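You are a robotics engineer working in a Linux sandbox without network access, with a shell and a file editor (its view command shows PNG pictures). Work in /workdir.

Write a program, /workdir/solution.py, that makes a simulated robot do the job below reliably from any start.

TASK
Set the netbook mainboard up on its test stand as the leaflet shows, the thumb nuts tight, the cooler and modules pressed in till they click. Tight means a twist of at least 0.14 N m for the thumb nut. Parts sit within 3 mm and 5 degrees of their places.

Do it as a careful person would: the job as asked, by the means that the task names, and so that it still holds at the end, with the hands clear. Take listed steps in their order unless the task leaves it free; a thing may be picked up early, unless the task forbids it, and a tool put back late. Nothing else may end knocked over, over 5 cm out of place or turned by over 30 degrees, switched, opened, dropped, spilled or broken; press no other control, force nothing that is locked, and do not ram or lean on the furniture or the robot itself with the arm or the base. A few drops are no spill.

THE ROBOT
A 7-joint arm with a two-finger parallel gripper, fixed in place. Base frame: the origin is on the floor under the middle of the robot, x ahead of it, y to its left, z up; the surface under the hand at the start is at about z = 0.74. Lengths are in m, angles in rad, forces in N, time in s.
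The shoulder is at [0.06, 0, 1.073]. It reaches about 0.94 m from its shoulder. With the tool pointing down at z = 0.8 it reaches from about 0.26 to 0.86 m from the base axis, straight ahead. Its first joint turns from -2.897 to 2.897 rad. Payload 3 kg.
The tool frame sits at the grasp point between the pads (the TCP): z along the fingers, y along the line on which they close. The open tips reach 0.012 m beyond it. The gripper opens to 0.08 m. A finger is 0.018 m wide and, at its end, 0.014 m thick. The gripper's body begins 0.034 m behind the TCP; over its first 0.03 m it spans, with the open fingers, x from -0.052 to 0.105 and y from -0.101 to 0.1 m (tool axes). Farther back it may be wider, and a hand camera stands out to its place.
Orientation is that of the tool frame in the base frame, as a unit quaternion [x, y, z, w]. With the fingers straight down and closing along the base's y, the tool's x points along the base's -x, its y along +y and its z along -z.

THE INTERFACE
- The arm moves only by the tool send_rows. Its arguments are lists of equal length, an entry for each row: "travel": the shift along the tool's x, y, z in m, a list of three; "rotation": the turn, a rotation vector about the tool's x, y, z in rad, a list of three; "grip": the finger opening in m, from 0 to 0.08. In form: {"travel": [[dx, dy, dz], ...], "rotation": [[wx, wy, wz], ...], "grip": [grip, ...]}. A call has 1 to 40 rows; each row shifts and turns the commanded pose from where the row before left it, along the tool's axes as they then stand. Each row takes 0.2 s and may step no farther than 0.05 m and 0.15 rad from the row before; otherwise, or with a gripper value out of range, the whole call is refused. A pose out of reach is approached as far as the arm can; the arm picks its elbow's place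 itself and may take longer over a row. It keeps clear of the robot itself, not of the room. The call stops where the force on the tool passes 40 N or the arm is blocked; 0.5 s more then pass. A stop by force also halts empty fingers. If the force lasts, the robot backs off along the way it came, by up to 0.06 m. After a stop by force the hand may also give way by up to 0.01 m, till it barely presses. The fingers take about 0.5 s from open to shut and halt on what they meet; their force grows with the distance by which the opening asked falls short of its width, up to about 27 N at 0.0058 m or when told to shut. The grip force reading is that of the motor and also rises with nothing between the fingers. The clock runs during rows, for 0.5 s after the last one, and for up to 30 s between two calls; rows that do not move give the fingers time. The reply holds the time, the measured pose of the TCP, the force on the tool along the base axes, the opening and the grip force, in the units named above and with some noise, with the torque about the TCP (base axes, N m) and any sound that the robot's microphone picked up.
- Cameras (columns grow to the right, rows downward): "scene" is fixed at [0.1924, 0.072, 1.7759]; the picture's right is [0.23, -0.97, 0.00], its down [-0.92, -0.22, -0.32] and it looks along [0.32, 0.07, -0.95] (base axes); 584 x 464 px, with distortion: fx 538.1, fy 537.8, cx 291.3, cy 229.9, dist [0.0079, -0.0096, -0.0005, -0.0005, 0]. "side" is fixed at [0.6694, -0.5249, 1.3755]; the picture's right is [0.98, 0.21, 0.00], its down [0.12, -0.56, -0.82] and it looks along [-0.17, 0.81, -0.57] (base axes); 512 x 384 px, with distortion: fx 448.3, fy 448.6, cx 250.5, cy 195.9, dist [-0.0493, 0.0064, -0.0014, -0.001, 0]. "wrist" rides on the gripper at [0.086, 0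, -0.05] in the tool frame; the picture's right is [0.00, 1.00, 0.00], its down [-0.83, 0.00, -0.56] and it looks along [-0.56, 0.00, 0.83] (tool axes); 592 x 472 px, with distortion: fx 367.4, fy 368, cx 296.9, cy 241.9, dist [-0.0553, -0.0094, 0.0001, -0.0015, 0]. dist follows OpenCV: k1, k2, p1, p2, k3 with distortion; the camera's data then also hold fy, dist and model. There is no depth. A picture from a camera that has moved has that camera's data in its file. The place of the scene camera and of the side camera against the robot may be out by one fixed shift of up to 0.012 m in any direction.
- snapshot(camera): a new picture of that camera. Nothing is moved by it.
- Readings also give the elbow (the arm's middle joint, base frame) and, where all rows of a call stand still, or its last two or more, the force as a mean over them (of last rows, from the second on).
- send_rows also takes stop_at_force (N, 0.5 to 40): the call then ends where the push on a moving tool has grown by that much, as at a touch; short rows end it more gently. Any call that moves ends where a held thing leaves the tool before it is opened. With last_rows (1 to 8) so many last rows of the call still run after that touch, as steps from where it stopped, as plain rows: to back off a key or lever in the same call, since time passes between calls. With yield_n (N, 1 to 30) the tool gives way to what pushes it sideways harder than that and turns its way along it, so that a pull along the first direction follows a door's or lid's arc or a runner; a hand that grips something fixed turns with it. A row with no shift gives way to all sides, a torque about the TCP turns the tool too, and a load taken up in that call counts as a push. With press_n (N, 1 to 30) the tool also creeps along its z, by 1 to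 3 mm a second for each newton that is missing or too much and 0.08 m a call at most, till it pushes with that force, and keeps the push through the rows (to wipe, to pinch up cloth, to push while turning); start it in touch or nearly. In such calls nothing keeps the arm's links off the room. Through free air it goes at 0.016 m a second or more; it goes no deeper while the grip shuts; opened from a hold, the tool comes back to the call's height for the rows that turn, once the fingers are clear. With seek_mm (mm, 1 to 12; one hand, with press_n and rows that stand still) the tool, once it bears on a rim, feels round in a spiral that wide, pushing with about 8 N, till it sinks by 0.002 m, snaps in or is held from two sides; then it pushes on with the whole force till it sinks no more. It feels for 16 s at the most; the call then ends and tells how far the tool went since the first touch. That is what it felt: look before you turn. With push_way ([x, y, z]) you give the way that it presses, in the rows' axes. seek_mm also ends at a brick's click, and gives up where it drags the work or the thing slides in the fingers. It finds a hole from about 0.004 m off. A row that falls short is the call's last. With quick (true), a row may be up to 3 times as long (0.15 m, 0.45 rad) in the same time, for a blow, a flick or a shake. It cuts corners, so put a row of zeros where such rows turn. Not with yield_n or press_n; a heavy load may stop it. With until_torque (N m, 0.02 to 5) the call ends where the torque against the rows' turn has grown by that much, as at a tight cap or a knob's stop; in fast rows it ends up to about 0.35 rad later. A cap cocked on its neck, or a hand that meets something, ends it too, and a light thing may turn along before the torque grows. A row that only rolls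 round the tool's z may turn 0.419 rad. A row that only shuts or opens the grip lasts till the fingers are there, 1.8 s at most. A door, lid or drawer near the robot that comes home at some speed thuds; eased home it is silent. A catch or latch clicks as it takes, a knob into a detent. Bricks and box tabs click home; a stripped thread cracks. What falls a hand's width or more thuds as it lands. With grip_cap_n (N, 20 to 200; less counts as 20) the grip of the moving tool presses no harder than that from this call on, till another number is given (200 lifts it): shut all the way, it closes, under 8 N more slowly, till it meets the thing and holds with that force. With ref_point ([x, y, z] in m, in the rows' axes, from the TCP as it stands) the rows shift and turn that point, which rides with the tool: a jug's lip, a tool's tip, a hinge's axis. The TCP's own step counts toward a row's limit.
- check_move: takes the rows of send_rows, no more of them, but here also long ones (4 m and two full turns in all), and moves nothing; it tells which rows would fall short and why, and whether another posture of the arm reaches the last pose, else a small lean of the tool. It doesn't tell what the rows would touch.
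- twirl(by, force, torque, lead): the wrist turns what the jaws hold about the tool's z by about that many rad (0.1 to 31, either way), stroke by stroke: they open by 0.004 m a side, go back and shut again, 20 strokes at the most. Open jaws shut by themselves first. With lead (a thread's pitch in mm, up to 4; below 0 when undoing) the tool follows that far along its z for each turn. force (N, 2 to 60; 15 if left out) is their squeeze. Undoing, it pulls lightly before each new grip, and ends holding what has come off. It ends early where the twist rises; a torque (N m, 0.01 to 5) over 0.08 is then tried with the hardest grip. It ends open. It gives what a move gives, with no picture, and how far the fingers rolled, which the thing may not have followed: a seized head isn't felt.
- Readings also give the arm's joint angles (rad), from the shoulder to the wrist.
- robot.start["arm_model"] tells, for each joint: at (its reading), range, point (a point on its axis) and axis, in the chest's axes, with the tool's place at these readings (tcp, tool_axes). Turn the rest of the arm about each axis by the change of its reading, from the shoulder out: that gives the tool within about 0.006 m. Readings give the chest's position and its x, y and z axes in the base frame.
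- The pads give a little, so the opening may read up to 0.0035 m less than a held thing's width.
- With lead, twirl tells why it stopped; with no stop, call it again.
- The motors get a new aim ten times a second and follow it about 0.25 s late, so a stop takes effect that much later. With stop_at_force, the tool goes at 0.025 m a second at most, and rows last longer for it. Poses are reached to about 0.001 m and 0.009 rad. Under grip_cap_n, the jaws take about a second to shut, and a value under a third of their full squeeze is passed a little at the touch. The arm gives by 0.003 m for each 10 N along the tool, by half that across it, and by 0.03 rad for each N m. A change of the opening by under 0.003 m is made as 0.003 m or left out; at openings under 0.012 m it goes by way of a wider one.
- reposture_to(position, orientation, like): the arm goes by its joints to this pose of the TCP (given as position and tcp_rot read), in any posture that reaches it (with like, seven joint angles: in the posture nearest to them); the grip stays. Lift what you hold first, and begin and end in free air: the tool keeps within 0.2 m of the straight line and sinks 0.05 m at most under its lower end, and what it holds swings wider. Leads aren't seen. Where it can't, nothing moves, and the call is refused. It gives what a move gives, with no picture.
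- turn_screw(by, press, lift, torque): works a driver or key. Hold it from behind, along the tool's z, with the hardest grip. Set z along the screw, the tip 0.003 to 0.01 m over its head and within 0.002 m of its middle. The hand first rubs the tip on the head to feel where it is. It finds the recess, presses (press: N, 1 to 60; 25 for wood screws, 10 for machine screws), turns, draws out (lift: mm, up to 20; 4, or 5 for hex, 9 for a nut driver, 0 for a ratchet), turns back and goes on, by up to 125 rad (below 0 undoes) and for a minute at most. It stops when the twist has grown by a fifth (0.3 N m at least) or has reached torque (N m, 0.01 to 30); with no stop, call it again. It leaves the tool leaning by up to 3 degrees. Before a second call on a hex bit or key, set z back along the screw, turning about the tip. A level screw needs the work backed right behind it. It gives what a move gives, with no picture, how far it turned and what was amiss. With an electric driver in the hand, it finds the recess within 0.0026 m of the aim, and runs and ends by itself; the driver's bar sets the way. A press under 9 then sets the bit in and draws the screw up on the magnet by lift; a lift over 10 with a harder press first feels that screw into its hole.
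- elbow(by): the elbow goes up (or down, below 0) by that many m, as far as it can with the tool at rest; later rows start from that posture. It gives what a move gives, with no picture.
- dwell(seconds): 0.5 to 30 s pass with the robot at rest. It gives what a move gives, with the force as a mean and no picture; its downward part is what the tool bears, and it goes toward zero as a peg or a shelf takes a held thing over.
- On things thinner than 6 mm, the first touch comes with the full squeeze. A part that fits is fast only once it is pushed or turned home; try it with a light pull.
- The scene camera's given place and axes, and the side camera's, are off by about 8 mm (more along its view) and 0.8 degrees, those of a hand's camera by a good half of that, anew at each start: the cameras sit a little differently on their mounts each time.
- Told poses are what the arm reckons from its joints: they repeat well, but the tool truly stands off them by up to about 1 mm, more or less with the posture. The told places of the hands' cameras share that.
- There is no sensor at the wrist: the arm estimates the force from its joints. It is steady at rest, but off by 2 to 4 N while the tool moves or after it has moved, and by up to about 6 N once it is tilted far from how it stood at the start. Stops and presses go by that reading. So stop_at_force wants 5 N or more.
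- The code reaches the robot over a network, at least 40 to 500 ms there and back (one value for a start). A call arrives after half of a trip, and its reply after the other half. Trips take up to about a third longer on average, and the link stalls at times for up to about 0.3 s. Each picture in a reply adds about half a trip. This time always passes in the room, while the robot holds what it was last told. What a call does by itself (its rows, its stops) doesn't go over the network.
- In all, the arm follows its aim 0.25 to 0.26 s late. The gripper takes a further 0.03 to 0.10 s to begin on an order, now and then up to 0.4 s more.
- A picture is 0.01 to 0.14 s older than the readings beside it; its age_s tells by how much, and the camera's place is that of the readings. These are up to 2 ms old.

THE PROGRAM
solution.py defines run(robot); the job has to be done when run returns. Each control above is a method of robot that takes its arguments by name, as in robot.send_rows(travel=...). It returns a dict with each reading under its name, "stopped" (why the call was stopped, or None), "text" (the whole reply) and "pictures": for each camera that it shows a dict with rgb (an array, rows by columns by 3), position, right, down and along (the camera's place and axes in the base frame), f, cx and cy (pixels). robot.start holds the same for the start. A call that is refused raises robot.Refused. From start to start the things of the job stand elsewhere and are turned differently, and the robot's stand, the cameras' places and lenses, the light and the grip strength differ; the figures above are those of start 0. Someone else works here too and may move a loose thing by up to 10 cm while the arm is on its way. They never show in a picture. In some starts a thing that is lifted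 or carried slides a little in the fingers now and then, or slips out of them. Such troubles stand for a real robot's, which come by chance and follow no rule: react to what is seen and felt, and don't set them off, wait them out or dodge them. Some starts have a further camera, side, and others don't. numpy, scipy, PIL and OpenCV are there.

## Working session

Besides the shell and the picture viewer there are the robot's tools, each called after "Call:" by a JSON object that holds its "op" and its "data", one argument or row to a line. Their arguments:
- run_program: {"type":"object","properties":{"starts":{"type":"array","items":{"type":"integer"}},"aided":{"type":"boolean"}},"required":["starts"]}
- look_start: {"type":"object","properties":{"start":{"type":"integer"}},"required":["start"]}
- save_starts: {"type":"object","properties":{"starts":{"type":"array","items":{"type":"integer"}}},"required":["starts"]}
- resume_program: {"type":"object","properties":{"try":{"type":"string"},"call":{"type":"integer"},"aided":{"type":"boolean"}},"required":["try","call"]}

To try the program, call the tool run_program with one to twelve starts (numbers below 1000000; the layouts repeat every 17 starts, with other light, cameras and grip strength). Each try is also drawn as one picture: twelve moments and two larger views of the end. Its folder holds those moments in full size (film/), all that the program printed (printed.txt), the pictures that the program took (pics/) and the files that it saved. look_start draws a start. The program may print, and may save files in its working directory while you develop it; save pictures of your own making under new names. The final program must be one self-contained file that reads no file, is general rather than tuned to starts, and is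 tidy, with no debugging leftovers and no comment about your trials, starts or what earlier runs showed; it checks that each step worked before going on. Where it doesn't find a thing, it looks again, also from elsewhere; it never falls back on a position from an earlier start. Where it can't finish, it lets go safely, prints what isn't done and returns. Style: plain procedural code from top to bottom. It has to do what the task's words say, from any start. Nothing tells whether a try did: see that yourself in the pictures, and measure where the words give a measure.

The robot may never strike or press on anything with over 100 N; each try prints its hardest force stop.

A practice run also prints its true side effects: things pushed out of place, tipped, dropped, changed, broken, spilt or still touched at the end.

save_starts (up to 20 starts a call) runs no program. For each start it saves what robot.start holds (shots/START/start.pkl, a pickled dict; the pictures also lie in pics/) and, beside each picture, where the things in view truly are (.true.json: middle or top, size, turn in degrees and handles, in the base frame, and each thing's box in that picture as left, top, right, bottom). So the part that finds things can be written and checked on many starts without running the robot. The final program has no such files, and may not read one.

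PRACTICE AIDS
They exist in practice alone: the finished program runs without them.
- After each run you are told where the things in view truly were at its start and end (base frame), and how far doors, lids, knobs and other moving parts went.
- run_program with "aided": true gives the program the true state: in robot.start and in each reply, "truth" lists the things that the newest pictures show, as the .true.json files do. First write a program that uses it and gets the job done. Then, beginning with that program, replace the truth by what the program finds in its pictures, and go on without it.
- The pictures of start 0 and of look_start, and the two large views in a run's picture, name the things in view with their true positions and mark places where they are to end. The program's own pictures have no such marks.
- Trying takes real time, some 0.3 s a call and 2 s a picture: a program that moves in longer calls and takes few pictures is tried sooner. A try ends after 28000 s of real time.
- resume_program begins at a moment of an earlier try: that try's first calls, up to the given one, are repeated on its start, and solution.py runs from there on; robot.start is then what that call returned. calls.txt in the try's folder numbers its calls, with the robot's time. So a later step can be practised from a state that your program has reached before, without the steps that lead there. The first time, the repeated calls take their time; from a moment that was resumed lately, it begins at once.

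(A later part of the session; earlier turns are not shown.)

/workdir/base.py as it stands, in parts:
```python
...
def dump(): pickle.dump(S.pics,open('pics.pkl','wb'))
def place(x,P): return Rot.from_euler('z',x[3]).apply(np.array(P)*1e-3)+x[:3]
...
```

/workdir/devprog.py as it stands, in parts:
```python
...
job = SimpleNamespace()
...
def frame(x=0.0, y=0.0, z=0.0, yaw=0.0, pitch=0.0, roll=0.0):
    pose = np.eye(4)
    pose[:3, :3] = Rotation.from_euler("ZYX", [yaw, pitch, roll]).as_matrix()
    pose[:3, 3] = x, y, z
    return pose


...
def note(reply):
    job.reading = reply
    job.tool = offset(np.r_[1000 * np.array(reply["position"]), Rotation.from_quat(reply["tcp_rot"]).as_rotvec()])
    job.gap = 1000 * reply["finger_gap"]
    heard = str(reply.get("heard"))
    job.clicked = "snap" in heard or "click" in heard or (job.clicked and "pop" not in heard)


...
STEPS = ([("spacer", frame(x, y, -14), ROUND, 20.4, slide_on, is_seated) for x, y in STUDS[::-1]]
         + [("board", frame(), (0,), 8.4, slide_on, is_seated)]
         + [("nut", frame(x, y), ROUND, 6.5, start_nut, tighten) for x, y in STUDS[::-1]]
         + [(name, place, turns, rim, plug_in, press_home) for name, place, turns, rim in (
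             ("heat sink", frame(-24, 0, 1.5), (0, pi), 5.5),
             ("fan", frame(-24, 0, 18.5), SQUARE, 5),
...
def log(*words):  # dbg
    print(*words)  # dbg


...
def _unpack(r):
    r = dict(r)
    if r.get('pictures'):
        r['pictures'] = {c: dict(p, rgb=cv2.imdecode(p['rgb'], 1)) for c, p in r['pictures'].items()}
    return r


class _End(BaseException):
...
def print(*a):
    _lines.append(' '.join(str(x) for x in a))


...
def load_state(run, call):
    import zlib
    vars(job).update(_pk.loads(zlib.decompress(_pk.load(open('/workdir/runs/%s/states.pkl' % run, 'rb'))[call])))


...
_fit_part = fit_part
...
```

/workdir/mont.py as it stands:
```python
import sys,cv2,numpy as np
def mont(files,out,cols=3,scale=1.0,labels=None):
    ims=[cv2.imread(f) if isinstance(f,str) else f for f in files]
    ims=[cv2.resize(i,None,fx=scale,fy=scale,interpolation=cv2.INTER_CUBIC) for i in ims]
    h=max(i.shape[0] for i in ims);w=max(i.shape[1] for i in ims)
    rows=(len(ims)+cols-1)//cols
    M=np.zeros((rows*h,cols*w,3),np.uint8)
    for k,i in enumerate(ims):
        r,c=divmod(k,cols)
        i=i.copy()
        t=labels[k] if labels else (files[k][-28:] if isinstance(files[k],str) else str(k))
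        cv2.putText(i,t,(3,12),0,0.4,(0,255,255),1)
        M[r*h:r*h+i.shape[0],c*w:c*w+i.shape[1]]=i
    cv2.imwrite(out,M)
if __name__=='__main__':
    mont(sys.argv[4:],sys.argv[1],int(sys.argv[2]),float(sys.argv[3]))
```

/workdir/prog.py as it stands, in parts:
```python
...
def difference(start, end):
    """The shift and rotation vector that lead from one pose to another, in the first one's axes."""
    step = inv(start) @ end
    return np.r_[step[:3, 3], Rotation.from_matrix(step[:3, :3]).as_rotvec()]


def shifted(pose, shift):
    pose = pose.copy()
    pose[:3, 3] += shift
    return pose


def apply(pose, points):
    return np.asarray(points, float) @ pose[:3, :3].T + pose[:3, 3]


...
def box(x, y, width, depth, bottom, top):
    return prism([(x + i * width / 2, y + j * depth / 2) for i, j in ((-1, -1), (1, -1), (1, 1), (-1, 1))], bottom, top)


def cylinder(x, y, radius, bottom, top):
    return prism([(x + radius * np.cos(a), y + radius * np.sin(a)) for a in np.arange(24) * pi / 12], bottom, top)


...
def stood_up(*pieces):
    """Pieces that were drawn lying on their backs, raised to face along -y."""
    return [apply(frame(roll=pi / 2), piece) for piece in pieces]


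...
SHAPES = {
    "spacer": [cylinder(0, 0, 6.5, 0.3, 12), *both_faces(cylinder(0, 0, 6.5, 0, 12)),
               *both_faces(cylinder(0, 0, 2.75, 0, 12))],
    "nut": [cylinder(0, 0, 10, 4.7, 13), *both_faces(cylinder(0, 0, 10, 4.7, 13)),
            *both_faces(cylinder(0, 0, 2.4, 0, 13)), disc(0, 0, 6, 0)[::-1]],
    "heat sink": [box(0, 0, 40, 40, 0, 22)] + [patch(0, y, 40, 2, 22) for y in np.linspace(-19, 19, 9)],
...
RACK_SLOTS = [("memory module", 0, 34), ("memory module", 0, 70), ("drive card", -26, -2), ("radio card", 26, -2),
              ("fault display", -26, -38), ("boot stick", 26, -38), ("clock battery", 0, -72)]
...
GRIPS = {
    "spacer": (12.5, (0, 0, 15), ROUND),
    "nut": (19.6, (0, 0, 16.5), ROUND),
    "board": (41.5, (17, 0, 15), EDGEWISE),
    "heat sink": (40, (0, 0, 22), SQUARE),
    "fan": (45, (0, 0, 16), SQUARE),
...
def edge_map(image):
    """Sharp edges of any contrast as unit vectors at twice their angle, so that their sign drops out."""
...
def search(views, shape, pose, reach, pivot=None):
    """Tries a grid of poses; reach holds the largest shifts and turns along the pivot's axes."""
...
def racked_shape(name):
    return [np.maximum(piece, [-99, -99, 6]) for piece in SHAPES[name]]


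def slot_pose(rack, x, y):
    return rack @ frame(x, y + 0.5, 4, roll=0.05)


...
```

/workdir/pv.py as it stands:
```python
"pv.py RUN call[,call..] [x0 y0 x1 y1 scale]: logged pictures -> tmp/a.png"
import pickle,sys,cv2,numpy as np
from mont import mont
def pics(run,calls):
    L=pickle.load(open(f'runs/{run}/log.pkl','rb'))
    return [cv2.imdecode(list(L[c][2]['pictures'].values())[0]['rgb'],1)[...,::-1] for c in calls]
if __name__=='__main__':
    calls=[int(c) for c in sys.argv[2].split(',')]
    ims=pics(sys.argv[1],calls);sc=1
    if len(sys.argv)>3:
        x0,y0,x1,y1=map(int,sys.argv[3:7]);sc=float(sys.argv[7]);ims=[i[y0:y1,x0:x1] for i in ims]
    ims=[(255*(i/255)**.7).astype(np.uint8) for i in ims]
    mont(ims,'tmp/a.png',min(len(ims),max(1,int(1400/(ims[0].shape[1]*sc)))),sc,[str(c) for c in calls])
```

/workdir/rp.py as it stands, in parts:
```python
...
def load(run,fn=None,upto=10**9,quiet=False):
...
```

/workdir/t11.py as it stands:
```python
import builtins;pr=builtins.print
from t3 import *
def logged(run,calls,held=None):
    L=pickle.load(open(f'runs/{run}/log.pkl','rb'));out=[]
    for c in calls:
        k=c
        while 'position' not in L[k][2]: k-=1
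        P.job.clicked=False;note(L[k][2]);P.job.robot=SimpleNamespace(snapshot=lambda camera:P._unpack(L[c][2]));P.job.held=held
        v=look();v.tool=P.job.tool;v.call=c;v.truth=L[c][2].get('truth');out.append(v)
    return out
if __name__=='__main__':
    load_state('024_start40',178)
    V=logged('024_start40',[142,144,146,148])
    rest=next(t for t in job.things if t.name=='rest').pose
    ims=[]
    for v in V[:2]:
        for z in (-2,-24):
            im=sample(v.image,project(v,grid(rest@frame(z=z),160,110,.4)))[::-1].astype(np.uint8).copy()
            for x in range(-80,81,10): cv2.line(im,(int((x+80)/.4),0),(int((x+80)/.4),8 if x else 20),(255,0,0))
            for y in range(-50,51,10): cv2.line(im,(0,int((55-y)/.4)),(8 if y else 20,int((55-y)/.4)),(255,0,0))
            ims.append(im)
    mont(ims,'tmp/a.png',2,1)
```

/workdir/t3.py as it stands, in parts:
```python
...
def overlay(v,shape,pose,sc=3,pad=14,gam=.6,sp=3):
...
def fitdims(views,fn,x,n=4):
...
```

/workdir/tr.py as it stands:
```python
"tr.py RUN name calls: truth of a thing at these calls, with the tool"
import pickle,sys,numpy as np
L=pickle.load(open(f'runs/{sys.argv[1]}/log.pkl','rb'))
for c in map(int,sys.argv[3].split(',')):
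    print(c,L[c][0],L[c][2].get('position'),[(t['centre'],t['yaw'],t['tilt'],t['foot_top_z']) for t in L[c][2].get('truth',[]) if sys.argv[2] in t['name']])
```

View /workdir/tmp/a.png

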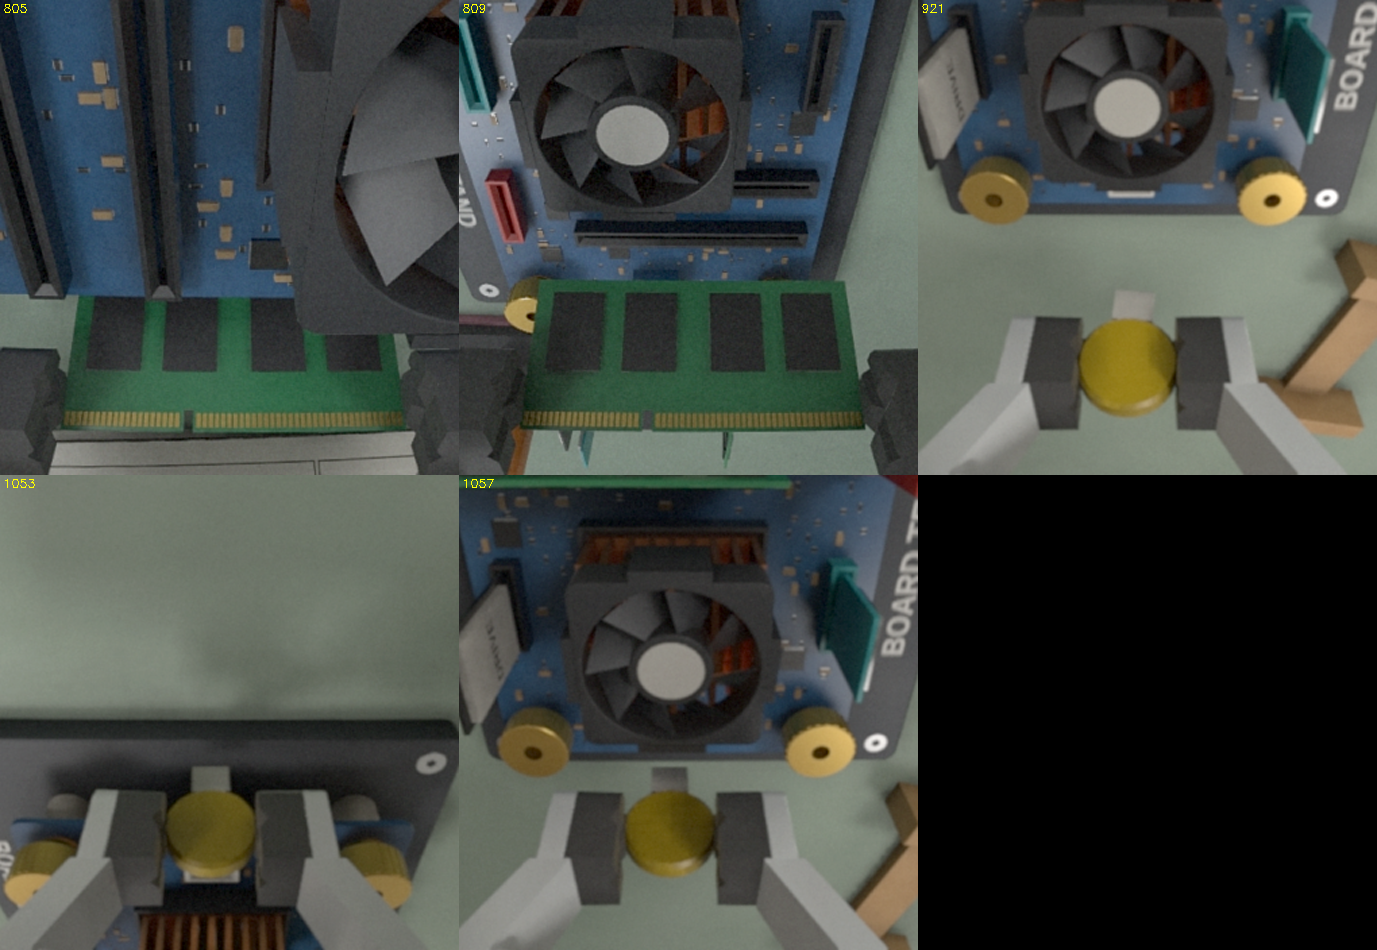

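```bash
cd /workdir; cat > st.py <<'E'
import re,glob,sys,numpy as np,collections
np.set_printoptions(precision=1,suppress=True,linewidth=200)
H=collections.defaultdict(list);W=[];T=collections.defaultdict(list);C=collections.defaultdict(list)
num=lambda s:[float(x) for x in re.findall(r'-?\d+\.?\d*',s)]
for f in sorted(sum([glob.glob(f'runs/{p}*/out.txt') for p in sys.argv[1:]],[])):
    for blk in re.split(r'\n(?=[a-z ]+ t \d+ call)',open(f).read()):
        name=blk.split(' t ')[0]
        if 'rescue' in blk or len(name)>20: continue
        m=re.search(r'hold near \[(.*?)\].*',blk)
        if m and 'SLID' not in m.group(0): H[name].append(num(m.group(1)))
        m=re.search(r'close \[(.*?)\]',blk)
        if m: C[name].append(num(m.group(1)))
        m=re.search(r'lower err .*? end \[(.*?)\]',blk)
        if m and 'wiggle' not in blk: T[name].append(num(m.group(1))[2])
        if 'wiggle' in blk or 'SLID' in blk or len(re.findall('press',blk))>1:
            W.append(f[5:16]+' '+name[:7]+' '+' | '.join(re.sub(r' +',' ',re.sub(r'err \[.*?\] end|F \[.*|far.*SLID|far.*|\[[^\]]*,[^\]]*\]',lambda m:'SLID'+m.group(0)[3:24] if 'SLID' in m.group(0) else '',l)).strip() for l in blk.split('\n') if l.startswith(('  hold','  lower','  wiggle','  press','  height')))[:330])
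for n in H: print(n[:8].ljust(8),len(H[n]),'hold',np.mean(H[n],0),np.std(H[n],0),'close',np.mean(C[n],0)[:4],np.std(C[n],0)[:4],'touch',np.percentile(T[n],[0,50,100]) if T[n] else '')
print('\n'.join(W))
E
python3 st.py 026 027 028 031
```

```text
spacer   85 hold [-0.3 -0.1 -0.3  0.   0.8  0. ] [0.5 0.4 0.3 0.1 0.6 0. ] close [ 0.   0.  -0.1  0. ] [0.2 0.2 0.3 0. ] touch [-1.1 -0.2 20.5]
board    20 hold [ 0.   0.1 -0.1 -0.   0.  -0. ] [0.3 0.3 0.4 0.2 0.1 0.1] close [-0.1  0.2 -0.5  0. ] [0.2 0.1 0.2 0. ] touch [-1.7 -0.5  0.3]
nut      81 hold [ 0.2 -0.1 -0.1 -0.  -0.4 -0. ] [0.5 0.4 0.3 0.1 0.5 0. ] close [0. 0. 0. 0.] [0.2 0.2 0.3 0. ] touch [3.8 4.6 6.7]
heat sin 21 hold [-0.3  0.  -0.2 -0.   1.5 -0. ] [0.5 0.3 0.4 0.3 2.1 0.2] close [ 0. -0.  0.  0.] [0.2 0.2 0.4 0. ] touch [0.6 2.3 7.2]
fan      20 hold [ 0.1 -0.  -0.3  0.  -0.3  0. ] [0.5 0.3 0.3 0.1 0.6 0.2] close [ 0.  0. -0.  0.] [0.2 0.1 0.3 0. ] touch [1.4 2.1 2.4]
memory m 40 hold [ 0.1 -0.2 -0.3  0.4 -1.2 -0. ] [0.6 0.3 0.4 0.2 1.3 0.3] close [-0.  -0.5 -0.1 -1.7] [0.2 0.5 0.3 0.9] touch [0.8 1.3 1.8]
drive ca 19 hold [ 0.1 -0.  -0.3 -0.1 -0.6  0.1] [0.5 0.3 0.5 0.2 0.7 0.2] close [-0.  -0.5 -0.2 -1.7] [0.2 0.5 0.3 1.2] touch [0.1 0.9 1.7]
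radio ca 20 hold [ 0.  -0.1 -0.2 -0.1  0.8  0.1] [0.9 0.3 0.4 0.1 0.7 0.2] close [ 0.   0.1  0.  -0.1] [0.2 0.3 0.3 0.6] touch [0.2 1.  1.8]
fault di 19 hold [ 0.1  0.1 -0.4 -0.  -1.4  0. ] [0.6 0.3 0.3 0.2 1.1 0.3] close [ 0.1 -0.4 -0.4 -2.3] [0.2 0.3 0.4 1.3] touch [-0.2  0.1  3.3]
boot sti 19 hold [ 0.  -0.2  0.2  0.  -2.   0. ] [0.7 0.3 0.3 0.2 1.  0.1] close [-0.  -0.6 -0.4 -4.9] [0.2 0.3 0.2 0.4] touch [3.9 5.8 8.5]
clock ba 20 hold [-0.7 -0.2  0.2 -0.9  1.   0.1] [0.5 0.3 0.3 1.7 1.  0.1] close [ 0.   0.9 -0.   1.1] [0.2 0.3 0.3 0.6] touch [0.8 0.9 1.2]
026_start47 memory  hold near [ 0.3 -0.1 -0.1 0.3 -0.3 -0.6] 570 | lower [ 0.1 -0.1 4.1] | wiggle 4 [ 0.1 -0.2 -1.1] | press -3.1 True | height -0.1
026_start52 fan hold near [ 0.1 -0.4 -0.2 0.2 -0.3 -0.2] 345 | lower [ 0.5 -0.2 2.5] | wiggle 1 [ 0. 0.1 -0.1] | press -1.5 True | height 1.0
026_start52 memory  hold near [ 0.4 -0.1 -0.2 0.6 -1.7 -0.2] 541 | lower [0.1 0.1 4.9] | wiggle 10 [ 0.6 0. -1.7] | press -2.7 True | height 0.5
026_start52 fault d hold near [ 0.5 -0.1 -0.6 -0. -1.9 -0.2] 261 | lower [0.2 0.6 4.9] | wiggle 4 [-0.1 -0.6 -2.2] | press -2.4 True | height 0.2
026_start52 boot st hold near [-0.3 -0.5 0.7 -0.1 -2. -0. ] 209 SLID [-0.8 2.9 -5.1] 218 call 801 | lower [0.3 0.2 8.2] | press -0.3 False | height 7.8 | press -5.8 True
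026_start52 clock b hold near [-1.8 0.1 0.4 -1.3 2.4 0.1] 184 | lower [0.1 0.4 5.2] | wiggle 10 [ 0.5 -0.1 -1.8] | press -3.9 True | height -0.8
026_start53 fault d hold near [ 0.5 0.3 -0.1 0. -1.4 0.1] 292 | lower [-0.1 -0.2 4.1] | wiggle 1 [-0.1 0.3 -1.4] | press -3.2 True | height -0.4
026_start53 boot st hold near [-0.8 -0.2 0.3 0.2 -1.1 -0.1] 215 | lower [-0.2 -0.2 9.9] | wiggle 7 [-0.2 -0.1 -1.5] | press -9.6 True | height -0.8
026_start53 clock b hold near [-1.6 -0.3 -0.3 -2.6 2.6 0.3] 163 | lower [0.5 0.3 5.3] | wiggle 22 [-2.1 -0.1 -1.1] | press -1.4 False | height 3.0 | press -0.9 True
026_start54 drive c hold near [-2.3 -0.2 0.4 -0.1 -4.5 0.4] 232 SLID [ 1. -4.3 -2. ] 276 call 685 | lower [0.8 0.7 4.3] | wiggle 6 [-0.3 -0.1 -1.9] | press -2.8 True | height -0.1
026_start54 fault d hold near [ 0.6 0.2 0.1 0.2 -0.6 -0.2] 157 | lower [0. 0.1 4.8] | wiggle 18 [-0.8 -0.5 -2.2] | press -2.7 True | height -0.2
026_start54 clock b hold near [-0.5 -0.1 0.1 0.2 1.1 -0.1] 153 | lower [-0.5 0.7 4.5] | wiggle 12 [-0.7 -0.1 -2.4] | press -2.4 True | height -0.4
026_start56 fan hold near [ 0.4 0.1 -0.2 0.1 0.3 0.1] 364 | lower [-0.3 0.4 3.4] | wiggle 1 [ 0. 0. -1.2] | press -1.8 True | height 0.3
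026_start56 memory  hold near [ 0.7 -0.2 -0.3 0.6 -1.2 0.1] 448 | lower [0.2 0.4 4.6] | wiggle 10 [ 0.4 -0.3 -2.2] | press -2.8 True | height -0.4
026_start56 fault d hold near [ 0.4 0. 0.1 -0.3 -2.4 0.1] 236 | lower [-0.1 0.3 4.1] | wiggle 4 [ 0. -0.8 -1.4] | press -3.6 True | height -0.5
026_start56 clock b hold near [-1. 0. 0. 0.3 1.7 -0. ] 173 | lower [0.5 1.1 5.3] | wiggle 12 [-1.5 -0.8 -3. ] | press -2.8 True | height -0.8
026_start58 memory  hold near [-0.2 -0.5 -0.2 0.4 -1.2 -0.5] 512 | lower [-0.2 0.2 4.9] | wiggle 1 [ 0.3 0. -1.4] | press -3.2 True | height 0.3
026_start58 radio c hold near [-1. 0.3 0.1 -0.1 0.4 0.1] 92 | lower [0.3 0.2 4.8] | wiggle 8 [-0.7 -0.4 -1.8] | press -2.8 True | height 0.2
026_start58 fault d hold near [-0.4 0.3 -0.2 -0. -1.9 0. ] 240 | lower [-0.1 -0.2 4.4] | wiggle 4 [ 0.1 0.4 -2.7] | press -1.9 True | height -0.3
026_start58 boot st hold near [ 0.7 -0.1 0.5 0.1 -2.6 -0.1] 191 | lower [-0.3 0. 9.8] | wiggle 3 [ 0. -0.2 -1.6] | press -10.3 True | height -1.9
026_start58 clock b hold near [-0.5 -0.4 0.3 0. 0.6 -0. ] 165 | lower [-0.4 0.6 4.2] | wiggle 18 [-0.1 0. -1.2] | press -4.8 True | height -0.6
026_start63 drive c hold near [ 1.1 0.2 -1.5 0.2 -1.7 0.6] 274 | lower [0.2 0.5 5. ] | wiggle 8 [-0.6 -0.2 -1.8] | press -2.9 True | height 0.3
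026_start63 radio c hold near [ 0.8 -0.2 -1.2 0.1 -0.9 1. ] 68 | lower [-0.5 -0.4 7.1] | wiggle 18 [-0.1 -0.1 -3.9] | press -1.8 True | height 1.6
026_start63 fault d hold near [ 0.3 0.4 -0.6 0.2 -2.2 -0. ] 252 | lower [-0.4 0.7 5.1] | wiggle 12 [-0.2 -0.3 -1.7] | press -2.6 True | height 0.5
026_start63 clock b hold near [ 0.2 -0.9 0.1 -3. -0.1 -0.1] 164 | lower [-0.7 0.9 4.7] | wiggle 16 [ 1.1 -0.8 -2.8] | press -1.8 True | height -0.2
027_start44 fault d hold near [ 0.3 -0.3 -0.6 0.1 -1.4 -0.3] 327 | lower [ 0.3 -0.3 4.6] | wiggle 10 [ 0.5 0.4 -2.8] | press -2.1 True | height -0.3
027_start44 clock b hold near [-0.6 -0.8 -0.1 0.6 1.4 0. ] 202 | lower [-0.6 0.7 4.7] | wiggle 16 [ 0.1 0.2 -1.5] | press -3.4 True | height -0.3
028_start57 radio c hold near [-0.5 0.3 -0.3 -0.1 1.4 0.2] 82 | lower [-0.5 0.5 4. ] | wiggle 1 [ 0.3 0.3 -0.5] | press -4.3 True | height 0.2
028_start57 clock b hold near [-0.3 0.1 0.3 0.3 0.2 -0.2] 164 | lower [-0.1 0.2 4.6] | wiggle 1 [ 0.2 -0.5 -1.1] | press -4.9 True | height -1.1
031_start68 heat si hold near [-0. -0. -0.9 0.1 2.1 -0.5] 527 | lower [-0.6 -0.1 3.1] | wiggle 1 [ 0.1 -0.1 -0.3] | press -2.8 True | height -0.1
031_start68 radio c hold near [ 1.7 -0.6 -0.8 0.2 0.4 -0. ] 77 | lower [-0.5 0.2 5.8] | wiggle 4 [-0.1 -1.1 -2.7] | press -2.4 True | height 0.8
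031_start68 boot st hold near [ 0.3 -0.7 0.4 -0.2 -3.2 0.1] 209 | lower [ 0. -0.1 10.4] | wiggle 20 [ 0.3 0.4 -2.7] | press -9.3 True | height -1.3
031_start68 clock b hold near [ 0. -0.5 0.2 -1.4 0.3 0.2] 173 | lower [ 0.4 -0.3 5.2] | wiggle 16 [-0.6 1.2 -1.8] | press -4.9 True | height -1.5
031_start69 heat si hold near [ 0.8 -0.8 -0.3 -0.8 -4.4 -0.4] 508 | lower [0.4 0.5 3.5] | wiggle 2 [-0.1 0.2 -0.7] | press -2.4 True | height 0.7
031_start69 boot st hold near [ 0.5 -0.7 0.1 0.1 -2.1 -0.3] 225 | lower [-0.1 -0.4 11.2] | wiggle 10 [ 0.7 0.8 -2.8] | press -10.0 True | height -0.6
031_start69 clock b hold near [-1.2 -0.4 0.1 -5. 3.1 -0.1] 176 | lower [-0.2 -0.4 5.2] | wiggle 16 [-0.2 1.5 -3.9] | press -1.8 True | height -1.0
031_start70 heat si hold near [-0.6 0. -0.3 -0. 0.6 0.3] 472 SLID [ 4.9 -4.1 14.6] 486 call 647 | lower [-0.1 -0.2 6.4] | wiggle 22 [-1.2 -0.6 -0.8] | hold near [ 0.8 -0.1 0.1 -0.1 0.2 0.1] 469 | lower [-0.1 0.4 5.5] | wiggle 22 [-0.9 -1.3 -0.4] | hold near [-0.7 -0.1 0.3 0.1 1.7 -0.1] 473 | lower [0.3 0.3 5.9] | wiggle 22 [-1.3 -1.1 -0.5] | hold n
031_start70 fan hold near [ 1.9 -0. 0.3 0.2 -0.5 -0.3] 188 SLID [-0.5 6.2 -1.6] 252 call 853 | lower [-0. 0.5 1.7] | press -1.7 True | height 0.0
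031_start70 radio c hold near [ 2.3 -0.7 -0.9 0. -0.3 0.1] 50 | lower [ 0. -0.1 5.4] | wiggle 10 [ 0.4 -0.5 -3.9] | press -1.0 True | height 0.4
031_start70 fault d hold near [-1.3 0.1 -0.2 0.1 2. -0.1] 234 | lower [-0.2 -0.3 4.4] | wiggle 7 [ 0.2 0.2 -1.3] | press -3.1 True | height 0.0
031_start70 clock b hold near [-1. -0.3 0.6 0.8 0.5 0. ] 180 | lower [-0.1 0.1 5.4] | wiggle 11 [-0.4 0.1 -2.8] | press -3.6 True | height -1.0
031_start72 memory  hold near [ 0.4 -0.2 -0.3 0.4 -0.9 -0.1] 564 | lower [-0.1 0.4 4.7] | wiggle 1 [-0.1 0. -1.5] | press -3.2 True | height -0.3
031_start72 drive c hold near [-0.3 -0.3 0.2 0.1 -0. 0. ] 350 | lower [0.1 1. 4.6] | wiggle 5 [ 0.2 -0.5 -1.9] | press -3.2 True | height -0.5
031_start72 boot st hold near [ 0.6 -0.1 0.4 -0.2 -2.4 0.1] 211 | lower [-0. 0.4 9.5] | wiggle 3 [-0.7 -0.7 -1.4] | press -10.0 True | height -1.4
031_start72 clock b hold near [-0.8 -0.6 0.2 -3.5 1.2 0.3] 182 | lower [-0.4 0.5 4.2] | wiggle 6 [ 0.1 0.2 -2.9] | press -2.5 True | height -1.1
031_start74 fan hold near [ 0.8 -0.5 -0.6 -0. -0. 0.1] 309 | lower [ 0.4 -0.5 4.7] | wiggle 5 [-0.5 0.1 -2.3] | press -1.1 True | height 1.4
031_start74 memory  hold near [ 0.7 -0.1 -0.2 0.8 -2.7 -0.1] 519 | lower [0. 0.1 4.6] | wiggle 3 [ 0.4 0. -1.1] | press -3.1 True | height 0.3
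031_start74 drive c hold near [ 0. -0.2 -0.5 -0.5 -0.8 0.3] 298 | lower [0.6 0.4 4.9] | wiggle 2 [-0.7 0.3 -2.7] | press -1.8 True | height 0.2
031_start74 radio c hold near [ 0.5 -0.2 0.4 -0.1 0.8 -0.1] 86 | lower [-0.1 0.1 4.6] | wiggle 4 [-0.4 -0.3 -2.2] | press -2.4 True | height -0.0
031_start74 fault d hold near [ 0.8 0. -0.2 -0.2 -2.9 0. ] 249 | lower [-0.2 0.3 4.6] | wiggle 21 [-0.6 0.5 -2.5] | press -2.2 True | height 0.0
031_start74 boot st hold near [ 0.4 -0.2 0.2 0.2 -2.3 -0. ] 200 | lower [ 0.1 -0.3 10.6] | wiggle 11 [-0.1 0.5 -2.1] | press -9.3 True | height -0.3
031_start74 clock b hold near [-0.5 -0.1 0.3 -1.9 0.4 0.1] 158 | lower [0.3 0.1 5.8] | wiggle 16 [-0.9 1.1 -3.2] | press -2.8 True | height -0.2
031_start76 memory  hold near [-0.7 0.2 -0.3 0.5 -1.1 -0. ] 574 | lower [0.3 0. 5.2] | wiggle 6 [ 0. -0.1 -2.3] | press -2.8 True | height 0.1
031_start76 fault d hold near [ 0.4 0.6 -0.3 -0.1 -1.8 0.2] 278 | lower [-0.2 -0.1 4.2] | wiggle 12 [-0.2 0. -1.2] | press -3.0 True | height -0.1
031_start77 heat si hold near [ 0.1 -0.2 0.3 0.1 1.3 0.5] 510 | lower [0.4 0.2 4.1] | wiggle 6 [-0.8 0.3 -1.2] | press -2.3 True | height 0.8
031_start77 memory  hold near [-0.5 0.1 -0.2 0.7 -0.8 0.2] 524 | lower [0.1 1. 5.7] | wiggle 3 [-0.4 -0.4 -3.8] | press -1.6 True | height 0.3
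031_start77 fault d hold near [ 0.3 0.4 -1.1 0.2 -1.1 -0.1] 250 | lower [0.2 0.4 5.3] | wiggle 13 [-0.8 -0.4 -2.3] | press -2.3 True | height 0.6
031_start77 boot st hold near [-0.1 0. 0.3 0.2 -3.1 0. ] 227 | lower [-0.2 0.6 9.5] | wiggle 7 [-0.7 0.2 -1.4] | press -9.3 True | height -1.1
031_start77 clock b hold near [-1. 0.1 0.4 0.4 0.3 0.3] 193 | lower [ 0.1 -0. 5.6] | wiggle 22 [-1.5 0. -1.1] | press -5.3 True | height -0.8
031_start78 fan hold near [-0.4 0. -0.6 0.1 -2.5 -0.2] 292 | lower [0.2 0.8 2.8] | wiggle 22 [-0.4 0.2 -0.2] | press -2.0 True | height 0.8
031_start78 memory  hold near [ 0.9 -0.3 -0.7 0. -0.7 -0.8] 482 | lower [0.2 0. 5. ] | wiggle 22 [-0.4 -0.6 -0.5] | press -4.1 True | height 0.2
031_start78 memory  hold near [ 1.4 -0.3 -1.1 0.7 -1.8 -0.9] 463 | lower [ 0.2 -0.2 4.8] | wiggle 15 [ 0.3 0.1 -1.9] | press -2.6 True | height 0.1
031_start78 radio c hold near [ 0.6 -0.6 -0.2 -0. 1.5 -0. ] 85 | lower [0.7 0.2 4.7] | wiggle 3 [-0.9 -0.2 -1.9] | press -2.8 True | height 0.1
031_start78 boot st hold near [-0.1 -0.1 0.8 0.1 -1.9 -0. ] 185 | lower [-0.3 0.1 10. ] | wiggle 8 [-0.3 -0.2 -1.7] | press -9.6 True | height -0.9
031_start78 clock b hold near [-1.3 -0.1 0.9 -3.6 -0.2 -0.1] 150 | lower [0.4 0.5 4.5] | wiggle 22 [-1.6 -0.4 -0.2] | press -1.2 False | height 3.2 | press -2.0 False
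031_start79 heat si hold near [-0.2 0.3 -0.6 -0. 0.3 -0.1] 622 SLID [-2.1 1.6 9.5] 660 call 624 | lower [-0.9 0.1 0.6] | press -3.1 True | height -2.5
031_start79 memory  hold near [-1.8 -0.4 -1.1 0.1 4. 0.2] 524 | lower [-0.2 0.4 3.7] | wiggle 1 [ 0.3 0.4 -0.8] | press -3.1 True | height -0.2
031_start79 radio c hold near [-1.1 -0. 0.1 -0.2 -0.3 0.2] 77 | lower [0.3 0.9 4.1] | wiggle 7 [-0.4 -0.5 -1.5] | press -3.1 True | height -0.8
031_start79 fault d hold near [-0.3 -0.2 -0.3 0.3 -0.1 -0.5] 316 | lower [-0. 0.1 4.7] | wiggle 9 [-0.3 -0.3 -1.6] | press -2.5 True | height 0.2
031_start79 boot st hold near [ 0.9 -0.2 0. -0. -3.8 -0. ] 146 | lower [-0.4 0.5 9.7] | wiggle 13 [-0.3 0.1 -1.5] | press -9.3 True | height -0.8
031_start79 clock b hold near [-0.4 0.2 0.1 0.7 2.5 -0. ] 202 | lower [0. 0.2 4.7] | wiggle 2 [-0.7 0.3 -2.4] | press -2.1 True | height 0.2
031_start83 radio c hold near [ 0.7 -0.1 0. 0.2 0.6 -0.3] 74 | lower [ 0.6 -0.3 4.7] | wiggle 3 [-1. 0.7 -2.2] | press -3.0 True | height -0.3
031_start83 fault d hold near [ 0.5 -0.1 -0. 0.1 -1.4 0.2] 272 | lower [ 0.1 -0.5 5.5] | wiggle 8 [-0.7 0.2 -2.2] | press -2.6 True | height 0.7
031_start83 boot st hold near [-1.3 0.3 0.2 -0.1 -0.7 0.2] 224 | lower [-0.1 -0.3 10.2] | wiggle 12 [-0.2 0.2 -1.8] | press -9.2 True | height -0.5
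031_start83 clock b hold near [-0.8 0.4 0.3 0.1 0.3 -0. ] 201 | lower [ 0.2 -0.1 5.4] | wiggle 11 [-0.3 1. -2.9] | press -3.1 True | height -0.5
031_start84 heat si hold near [-0.7 0. -0.9 0. 1.5 0. ] 630 | lower [0. 0. 3.4] | wiggle 7 [ 0.1 0.1 -0.4] | press -1.7 True | height 1.6
031_start84 radio c hold near [ 0.5 0.2 0.4 -0.2 0.9 0.1] 94 | lower [0.1 0.3 4.5] | wiggle 1 [-0.2 -0.4 -1.2] | press -3.6 True | height -0.3
031_start84 fault d hold near [-0.5 0. 0.1 0.1 -1.7 -0.1] 260 | lower [ 0. -0.1 4.3] | wiggle 1 [ 0.4 0.3 -1.9] | press -2.7 True | height -0.2
031_start84 boot st hold near [-1.2 -0.1 0.4 -0. -1.9 0. ] 188 | lower [-0.3 0.2 9.9] | wiggle 11 [ 0.4 -0.2 -1.5] | press -10.3 True | height -1.2
```

```bash
cd /workdir; python3 tr.py 031_start70 "heat sink" 647; grep -v "place \[" runs/031_start70/out.txt | sed -n '/^heat sink/,/^fan/p' | cut -c1-130 | grep -v "wiggle\|lower" | head -40; sed -n 30,48p t3.py; python3 - <<'E'
import re,glob,numpy as np,collections
np.set_printoptions(precision=2,suppress=True)
S=collections.defaultdict(list)
for f in glob.glob('/workdir/runs/031*/out.txt')+glob.glob('/workdir/runs/026*/out.txt'):
    for blk in re.split(r'\n(?=[a-z ]+ t \d+ call)',open(f).read()):
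        m=re.search(r'seated \[(.*?)\]',blk)
        if m and 'not home' not in blk: S[blk.split(' t ')[0]].append([float(x) for x in m.group(1).split()][:2])
for n in S: print(n,np.mean(S[n],0),np.std(S[n],0))
E
```

```text
647 snapshot None [([0.581, 0.361, 0.792], -46.0, 0, [0.781, 0.803])]
heat sink t 1648 call 639
  colour [0. 0. 0.] 0.81
  sight heat sink [-0.3 -0.1  0.   0.   0.  -0.1] fit 0.69
  grasp tilt 0.0 spin -0.09 open 52 direct True q [0.222, 0.637, -0.194, 1.812, 0.178, 0.712, -0.019]
  close [-0.2  0.7  0.9  0.   0.   0. ] fit 0.72 0.74
  gap 39.8 18.4 [ 1.  -0.  -0.8]
  hold near [-0.6  0.  -0.3 -0.   0.6  0.3] 472 far [ 4.9 -4.1 14.6] 486 SLID call 647
  hold near [ 0.8 -0.1  0.1 -0.1  0.2  0.1] 469 far [ 0.4 -3.1  0.7] 444  call 679
  hold near [-0.7 -0.1  0.3  0.1  1.7 -0.1] 473 far [-5.4  5.7  4.3] 438  call 711
  hold near [ 2.8 -0.2  0.5 -0.  -0.2  0. ] 454 far [0.1 1.3 1.9] 452  call 743
Trying again: the heat sink did not go on.
heat sink t 1784 call 744
  hold near [-0.9  0.   0.4 -0.  -0.2 -0.1] 455 far [ 0.1 -0.2  0.6] 452  call 745
  hold near [-0.3  0.  -0.1 -0.1  0.  -0.2] 453 far [ 0.4 -0.6  0.7] 450  call 754
  hold near [ 0.5 -0.2  0.3 -0.  -0.5  0. ] 453 far [-5.4  6.1 -1.1] 459  call 763
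  hold near [-1.1  0.2  0.4 -0.1  0.  -0.1] 452 far [ 0.2 -0.4  1.1] 450  call 772
  set down tilt 0.27 [505.3 500.2 767.8] 6.6 [0.9, -2.9, 0.3]
Trying again: the heat sink did not go on.
heat sink t 1836 call 778
  colour [5. 5. 0.] 0.51
  sight heat sink [-1.2 -5.4  0.   0.   0.   0. ] fit 0.55
  colour [0. 3. 0.] 0.47
  sight heat sink [ 3.  -2.4  0.  -0.  -0.   0. ] fit 0.52
  grasp tilt 0.0 spin -0.01 open 52 direct True q [0.775, 0.668, 0.072, 1.74, -0.061, 0.735, 0.033]
  close [-0.2 -0.2 -0.3 -0.  -0.   0.2] fit 0.50 0.48
  gap 39.8 17.4 [-0.3  0.  -0.2]
Trying again: the heat sink slipped out of the fingers.
  at call 787 [541.5 431.6 808.6]
    fit [524.7 466.9 751.6] lean 0 fit 0.67 sil 0.58 [(1324, 0), (1321, 0), (77, 179), (77, 179), (77, 179), (77, 179), (-69, 2), 
heat sink t 1907 call 814
  colour [0. 0. 0.] 0.63
  sight heat sink [ 0.3 -0.1  0.   0.   0.   0.2] fit 0.57
  grasp tilt 0.0 spin -1.53 open 52 direct True q [0.986, 0.658, -0.216, 1.784, 0.201, 0.714, 1.407]
  close [-0.1 -0.   0.6  0.  -0.  -0.1] fit 0.53 0.49
  gap 39.8 17.5 [-0.2  0.   0.1]
  hold near [-0.9  0.1  0.6  0.1  0.5  0. ] 448 far [-0.9  0.5  0.6] 449  call 824
  press -1.2 [-0.9, -1.3, 16.4] True
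  height 0.1
  seated [ 0.6 -0.2  0.   0.   0.   0.2] fit 0.57
fan t 1960 call 845
                    # barycentric on nearest hull side
                    best=[]
                    I,J=np.triu_indices(len(c),1);d=c[J]-c[I];L=(d*d).sum(1)+1e-9
                    for q in pts:
                        t=np.clip(((q-c[I])*d).sum(1)/L,0,1);e=norm(c[I]+t[:,None]*d-q,axis=1)+1e-7*L;m=e.argmin();best.append((I[m],J[m],t[m]))
                    b=np.array(best);D.append((vi,k,b[:,0].astype(int),b[:,1].astype(int),b[:,2:],nn,px,cl))
        x0=x.copy()
        def f(x):
            sh,ps=fn(x)
            return np.concatenate([((project(views[vi],apply(ps[vi],sh[k].reshape(-1,3)[i]*(1-t)+sh[k].reshape(-1,3)[j]*t))-px)*nn).sum(1)*cl for vi,k,i,j,t,nn,px,cl in D]+[.05*(x-x0)])
        x=least_squares(f,x,loss='soft_l1',f_scale=.3).x
    return x
if __name__=='__main__':
    W=old('005_start0');V=old('006_start0');A=old('007_start0');B=old('008_start0');C=old('010_start0')
    ims=[]
    for name,vs,g,turn in (('spacer',[W[16]],frame(324,210,740),0),('nut',[W[16]],frame(387,205,740),0),('heat sink',[W[15]],frame(839,192,740,1.3),.3),('heat sink',[C[0]],frame(839,192,740,1.3),.3),('fan',[W[13]],frame(676,65,740,.54),.3),('fan',[C[7]],frame(676,65,740,.54),.3),('board',[W[0]],frame(296,436,764,-.19),.1),('rack',[W[7]],frame(600,142,740,-.62),.1)):
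        p,s=locate(vs,SHAPES[name],g,10,turn);print(name,p[:3,3],np.degrees(heading(p)).round(1),round(s,2));ims.append(overlay(vs[0],SHAPES[name],p,450))
    mont(ims,'tmp/a.png',4,1)
spacer [ 0.   -0.07] [0.44 0.44]
board [0.62 0.08] [0.25 0.43]
nut [-0.31 -0.01] [0.44 0.54]
heat sink [-0.16 -0.14] [0.42 0.28]
fan [ 0.11 -0.22] [0.14 0.27]
memory module [0.11 0.31] [0.17 0.15]
drive card [0.03 0.75] [0.22 0.26]
radio card [-0.07  0.35] [0.17 0.4 ]
fault display [-0.04  0.42] [0.19 0.29]
boot stick [-0.11 -0.27] [0.29 0.67]
clock battery [-0.08 -0.54] [0.25 0.25]
```

```bash
cd /workdir && cat > t23.py <<'E'
"collect in-hand cases from aided runs -> tmp/holds8/*.pkl"
import builtins;pr=builtins.print
import sys,glob,os,pickle,copy,re
import devprog as P
from devprog import *
os.makedirs('tmp/holds8',exist_ok=True)
class Got(BaseException): pass
class Rep:
    Refused=RuntimeError
    def __init__(s,L,n): s.L,s.log=L,[0]*(n+1)
    def __getattr__(s,name):
        def call(**kw):
            n=len(s.log)
            while n<len(s.L) and s.L[n][0]!=name and name=='snapshot': 
                P.note(s.L[n][2]);n+=1;s.log.append(0)
            if n>=len(s.L): raise P._End()
            if s.L[n][0]!=name: return next(s.L[k][2] for k in range(n-1,0,-1) if 'position' in s.L[k][2])
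            s.log.append(0);return P._unpack(s.L[n][2])
        return call
looks=[]
_look=P.look
def look2():
    v=_look();v.tool=job.tool;v.call=len(job.robot.log)-1;v.gap=job.gap;looks.append(v);return v
P.look=look2
def mh():
    look2();raise Got()
P.measure_hold=mh
_th=P.take_hold
def th(thing,*a):
    job.taken=thing.pose;_th(thing,*a)
P.take_hold=th
for run in sys.argv[1:]:
    L=pickle.load(open(f'runs/{run}/log.pkl','rb'))
    for c in sorted(pickle.load(open(f'runs/{run}/states.pkl','rb'))):
        load_state(run,c)
        if job.missing is not None or job.held is not None: continue
        job.robot=Rep(L,c);looks.clear()
        name,place,turns,*way=STEPS[job.done]
        P.ATTEMPTS=1
        try: P._fit_part(name,[job.board@place@frame(yaw=t) for t in turns],*way)
        except Got:
            vs=looks[-3:]
            for v in vs: v.image=v.image.astype(np.uint8);v.edges=None;v.free=v.free.astype(np.uint8)
            pickle.dump(dict(run=run,name=name,views=vs,hold=job.hold,taken=job.taken,colours=job.colours[name].astype(np.float16),truth=L[vs[-1].call][2].get('truth'),board=job.board,things=[t for t in job.things]),open(f'tmp/holds8/{run[-2:]}_{vs[-1].call:04d}_{name[:5]}.pkl','wb'))
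        except (P._End,Lost,Exception) as e: pr(run,c,name,type(e).__name__,e)
E
(python3 t23.py 031_start68 031_start72 031_start76 031_start77 031_start79 031_start82 026_start52 026_start54 > tmp/o1.txt 2>&1 &  python3 t23.py 031_start83 031_start84 031_start74 031_start78 031_start69 031_start70 026_start53 026_start63 > tmp/o2.txt 2>&1; wait); cat tmp/o1.txt tmp/o2.txt | cut -c1-100; ls tmp/holds8 | wc -l; du -sh tmp/holds8; python3 - <<'E'
from pv import *
ims=pics('031_start70',[647,853])+pics('031_start79',[624])+pics('026_start52',[801])
ims=[(255*(i[150:472,130:470]/255)**.7).astype(np.uint8) for i in ims]
mont(ims,'tmp/a.png',4,1,['70:647','70:853','79:624','52:801'])
E
python3 tr.py 031_start79 "heat sink" 624;python3 tr.py 031_start70 fan 853
```

```text
031_start72 347 nut Lost the nut would not go on
031_start79 136 board Lost the board would not go on
031_start82 762 memory module Lost the memory module would not go on
026_start52 90 spacer Lost the spacer would not go on
031_start74 155 nut Lost the nut would not go on
031_start78 561 heat sink Lost the heat sink would not go on
031_start69 48 spacer Lost the spacer would not go on
031_start69 379 nut Lost the nut would not go on
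031_start69 872 fault display Lost the fault display would not go on
031_start70 777 heat sink Lost the heat sink would not go on
026_start53 305 nut Lost the nut would not go on
026_start53 584 nut Lost the nut would not go on
026_start63 73 spacer Lost the spacer would not go on
274
939M	tmp/holds8
624 snapshot None [([0.546, 0.465, 0.792], -46.0, 0, [0.781, 0.803])]
853 snapshot None [([0.582, 0.36, 0.797], 134.0, 0, [0.79, 0.805])]
```

View /workdir/tmp/a.png

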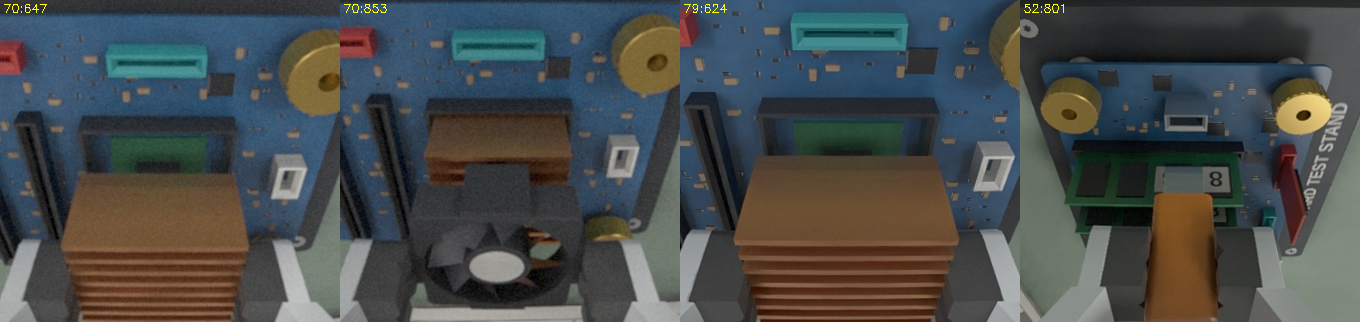

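```bash
cd /workdir; cat > t24.py <<'E'
from t11 import *
import glob,sys
def cases(pat):
    for f in sorted(glob.glob(f'tmp/holds8/*{pat}*.pkl')):
        c=SimpleNamespace(**pickle.load(open(f,'rb')));c.id=f[11:-4]
        for v in c.views: v.image=v.image.astype(np.float32);v.free=v.free.astype(np.float32);v.edges=edge_map(v.image)
        c.colours=c.colours.astype(np.float32)
        yield c
if __name__=='__main__':
    np.set_printoptions(precision=2,suppress=True)
    models={'cloc':(lambda d:stood_up(cylinder(0,d[0],d[1],-d[2],d[2]),box(0,4.5,d[3],9,-d[4],d[4])),[18,10.4,2.4,9,2.3]),
            'boot':(lambda d:stood_up(box(0,(d[0]+d[1])/2,d[2],d[1]-d[0],-d[3],d[3]),box(0,d[0]/2,d[4],d[0],-d[5],d[5])),[12,46,17,3.3,12,2.25])}
    ims=[]
    for k,(mk,d0) in models.items():
        C=list(cases(k));name=C[0].name
        for c in C[:3]:
            ims+=[overlay(c.views[1],racked_shape(name),c.taken,220),overlay(c.views[2],SHAPES[name],c.views[2].tool@c.hold,220)]
    mont(ims,'tmp/a.png',6,1)
E
python3 t24.py
```

```text
(no output)
```

View /workdir/tmp/a.png

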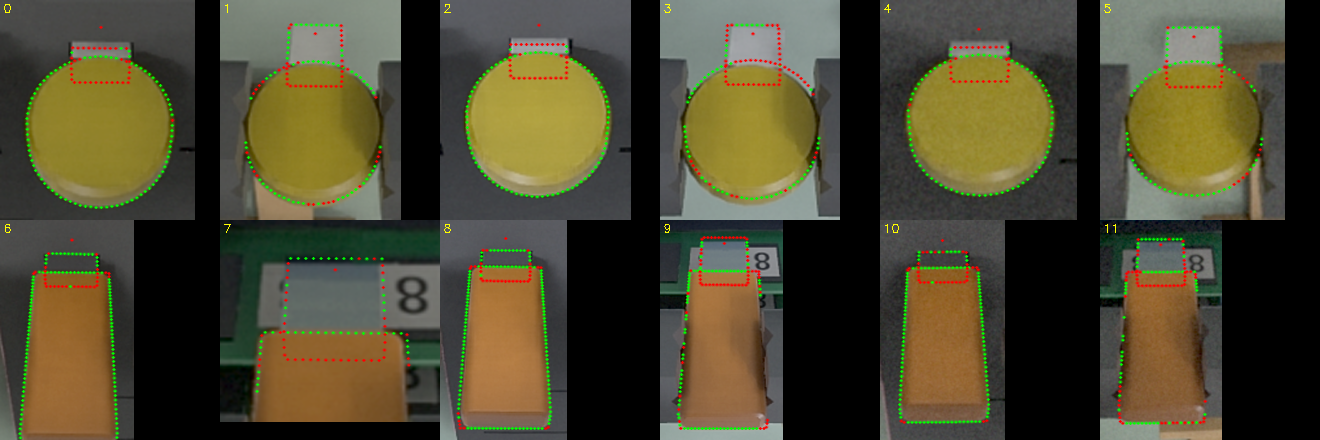

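```bash
cd /workdir && cat > t25.py <<'E'
from t24 import *
np.set_printoptions(precision=2,suppress=True)
models={'cloc':(lambda d:stood_up(cylinder(0,d[0],d[1],-d[2],d[2]),box(0,4.5+d[5],d[3],9,-d[4],d[4])),[18,10.3,2.0,9,2.3,0]),
        'boot':(lambda d:stood_up(box(0,(d[0]+d[1])/2,d[2],d[1]-d[0],-d[3],d[3]),box(0,6+d[6],d[4],12,-d[5],d[5])),[12,46,16.8,3.0,12,2.25,0])}
for k,(mk,d0) in models.items():
    C=list(cases(k));name=C[0].name;n=len(d0)
    views=[v for c in C for v in c.views]
    racks=[]
    for c in C:
        rack=next(t for t in c.things if t.name=='rack').pose
        racks.append(slot_pose(rack,*next(s for s in RACK_SLOTS if s[0]==name)[1:]))
    def fn_(x):
        ps=[]
        for i,c in enumerate(C):
            p=x[n+1+6*i:n+7+6*i]
            pose=racks[i]@frame(p[0],p[1],0,roll=p[2]/50)
            pose[2,3]=racks[i][2,3]+p[5]*.3
            h=inv(c.views[1].tool)@pose
            h=shifted(h,[0,-apply(h,GRIPS[name][1])[1]+p[3],0])
            t=c.views[2].tool
            ps+=[pose,pose,t@frame(z=4,roll=p[4]/50)@frame(z=-4)@h]
        sh=mk(x[:n]);return sh,ps
    x=np.r_[d0,0,np.zeros(6*len(C))]
    for i,c in enumerate(C):
        d=difference(racks[i],c.taken);x[n+1+6*i:n+4+6*i]=d[0],d[1],d[3]*50
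    x=fitdims(views,fn_,x,2)
    p=x[n+1:].reshape(-1,6)
    pr(k,x[:n],'mean',p.mean(0),'std',p.std(0))
E
time timeout 560 python3 t25.py
```

```text
cloc [17.92 10.54  1.7   9.17  2.11  0.22] mean [-0.03 -0.   -1.95 -0.03 -1.27 -0.01] std [0.18 0.34 0.77 0.26 1.62 0.93]
boot [12.04 45.79 16.71  3.63 11.92  1.92  0.41] mean [-0.03 -0.57 -3.52 -0.17  0.07  0.01] std [0.25 0.51 0.72 0.21 0.39 0.83]
real	0m29.327s
user	0m37.323s
sys	0m0.538s
```

```bash
cd /workdir && python3 - <<'E'
import pickle,glob,collections
S=collections.defaultdict(list)
for f in glob.glob('runs/031*/log.pkl')[:8]:
    L=pickle.load(open(f,'rb'));seen=set()
    for n,k,r in L[:600]:
        for t in r.get('truth') or []:
            if t['name'] not in seen and t['name'][:4] in('boot','cloc','driv','radi','faul','memo'):
                seen.add(t['name']);S[t['name']].append((t['tilt'],t['size']))
for n in S: print(n,[s[0] for s in S[n]],S[n][0][1])
E
sed -e 's/pose=racks\[i\]@frame(p\[0\],p\[1\],0,roll=p\[2\]\/50)/pose=racks[i]@frame(roll=-.05)@frame(p[0],p[1]-.5,0)/' t25.py > t25b.py; timeout 560 python3 t25b.py
```

```text
memory module [3, 3, 3, 3, 3, 3, 3, 3] [0.003, 0.068, 0.03]
drive card [3, 3, 3, 3, 3, 3, 3, 3] [0.022, 0.003, 0.042]
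radio card [3, 3, 3, 3, 3, 3, 3, 3] [0.022, 0.003, 0.03]
fault code display [3, 3, 3, 3, 3, 3, 3, 3] [0.022, 0.003, 0.034]
cloc [18.01 10.53  1.61  9.16  2.01  0.36] mean [-0.02  0.2   0.97 -0.02 -1.07  0.  ] std [0.18 0.22 0.57 0.22 1.4  0.82]
boot [12.01 45.54 16.66  3.97 11.99  1.88 -0.37] mean [-0.03  0.59 -4.21 -0.22 -0.02 -0.02] std [0.25 0.23 0.38 0.27 0.3  0.91]
```

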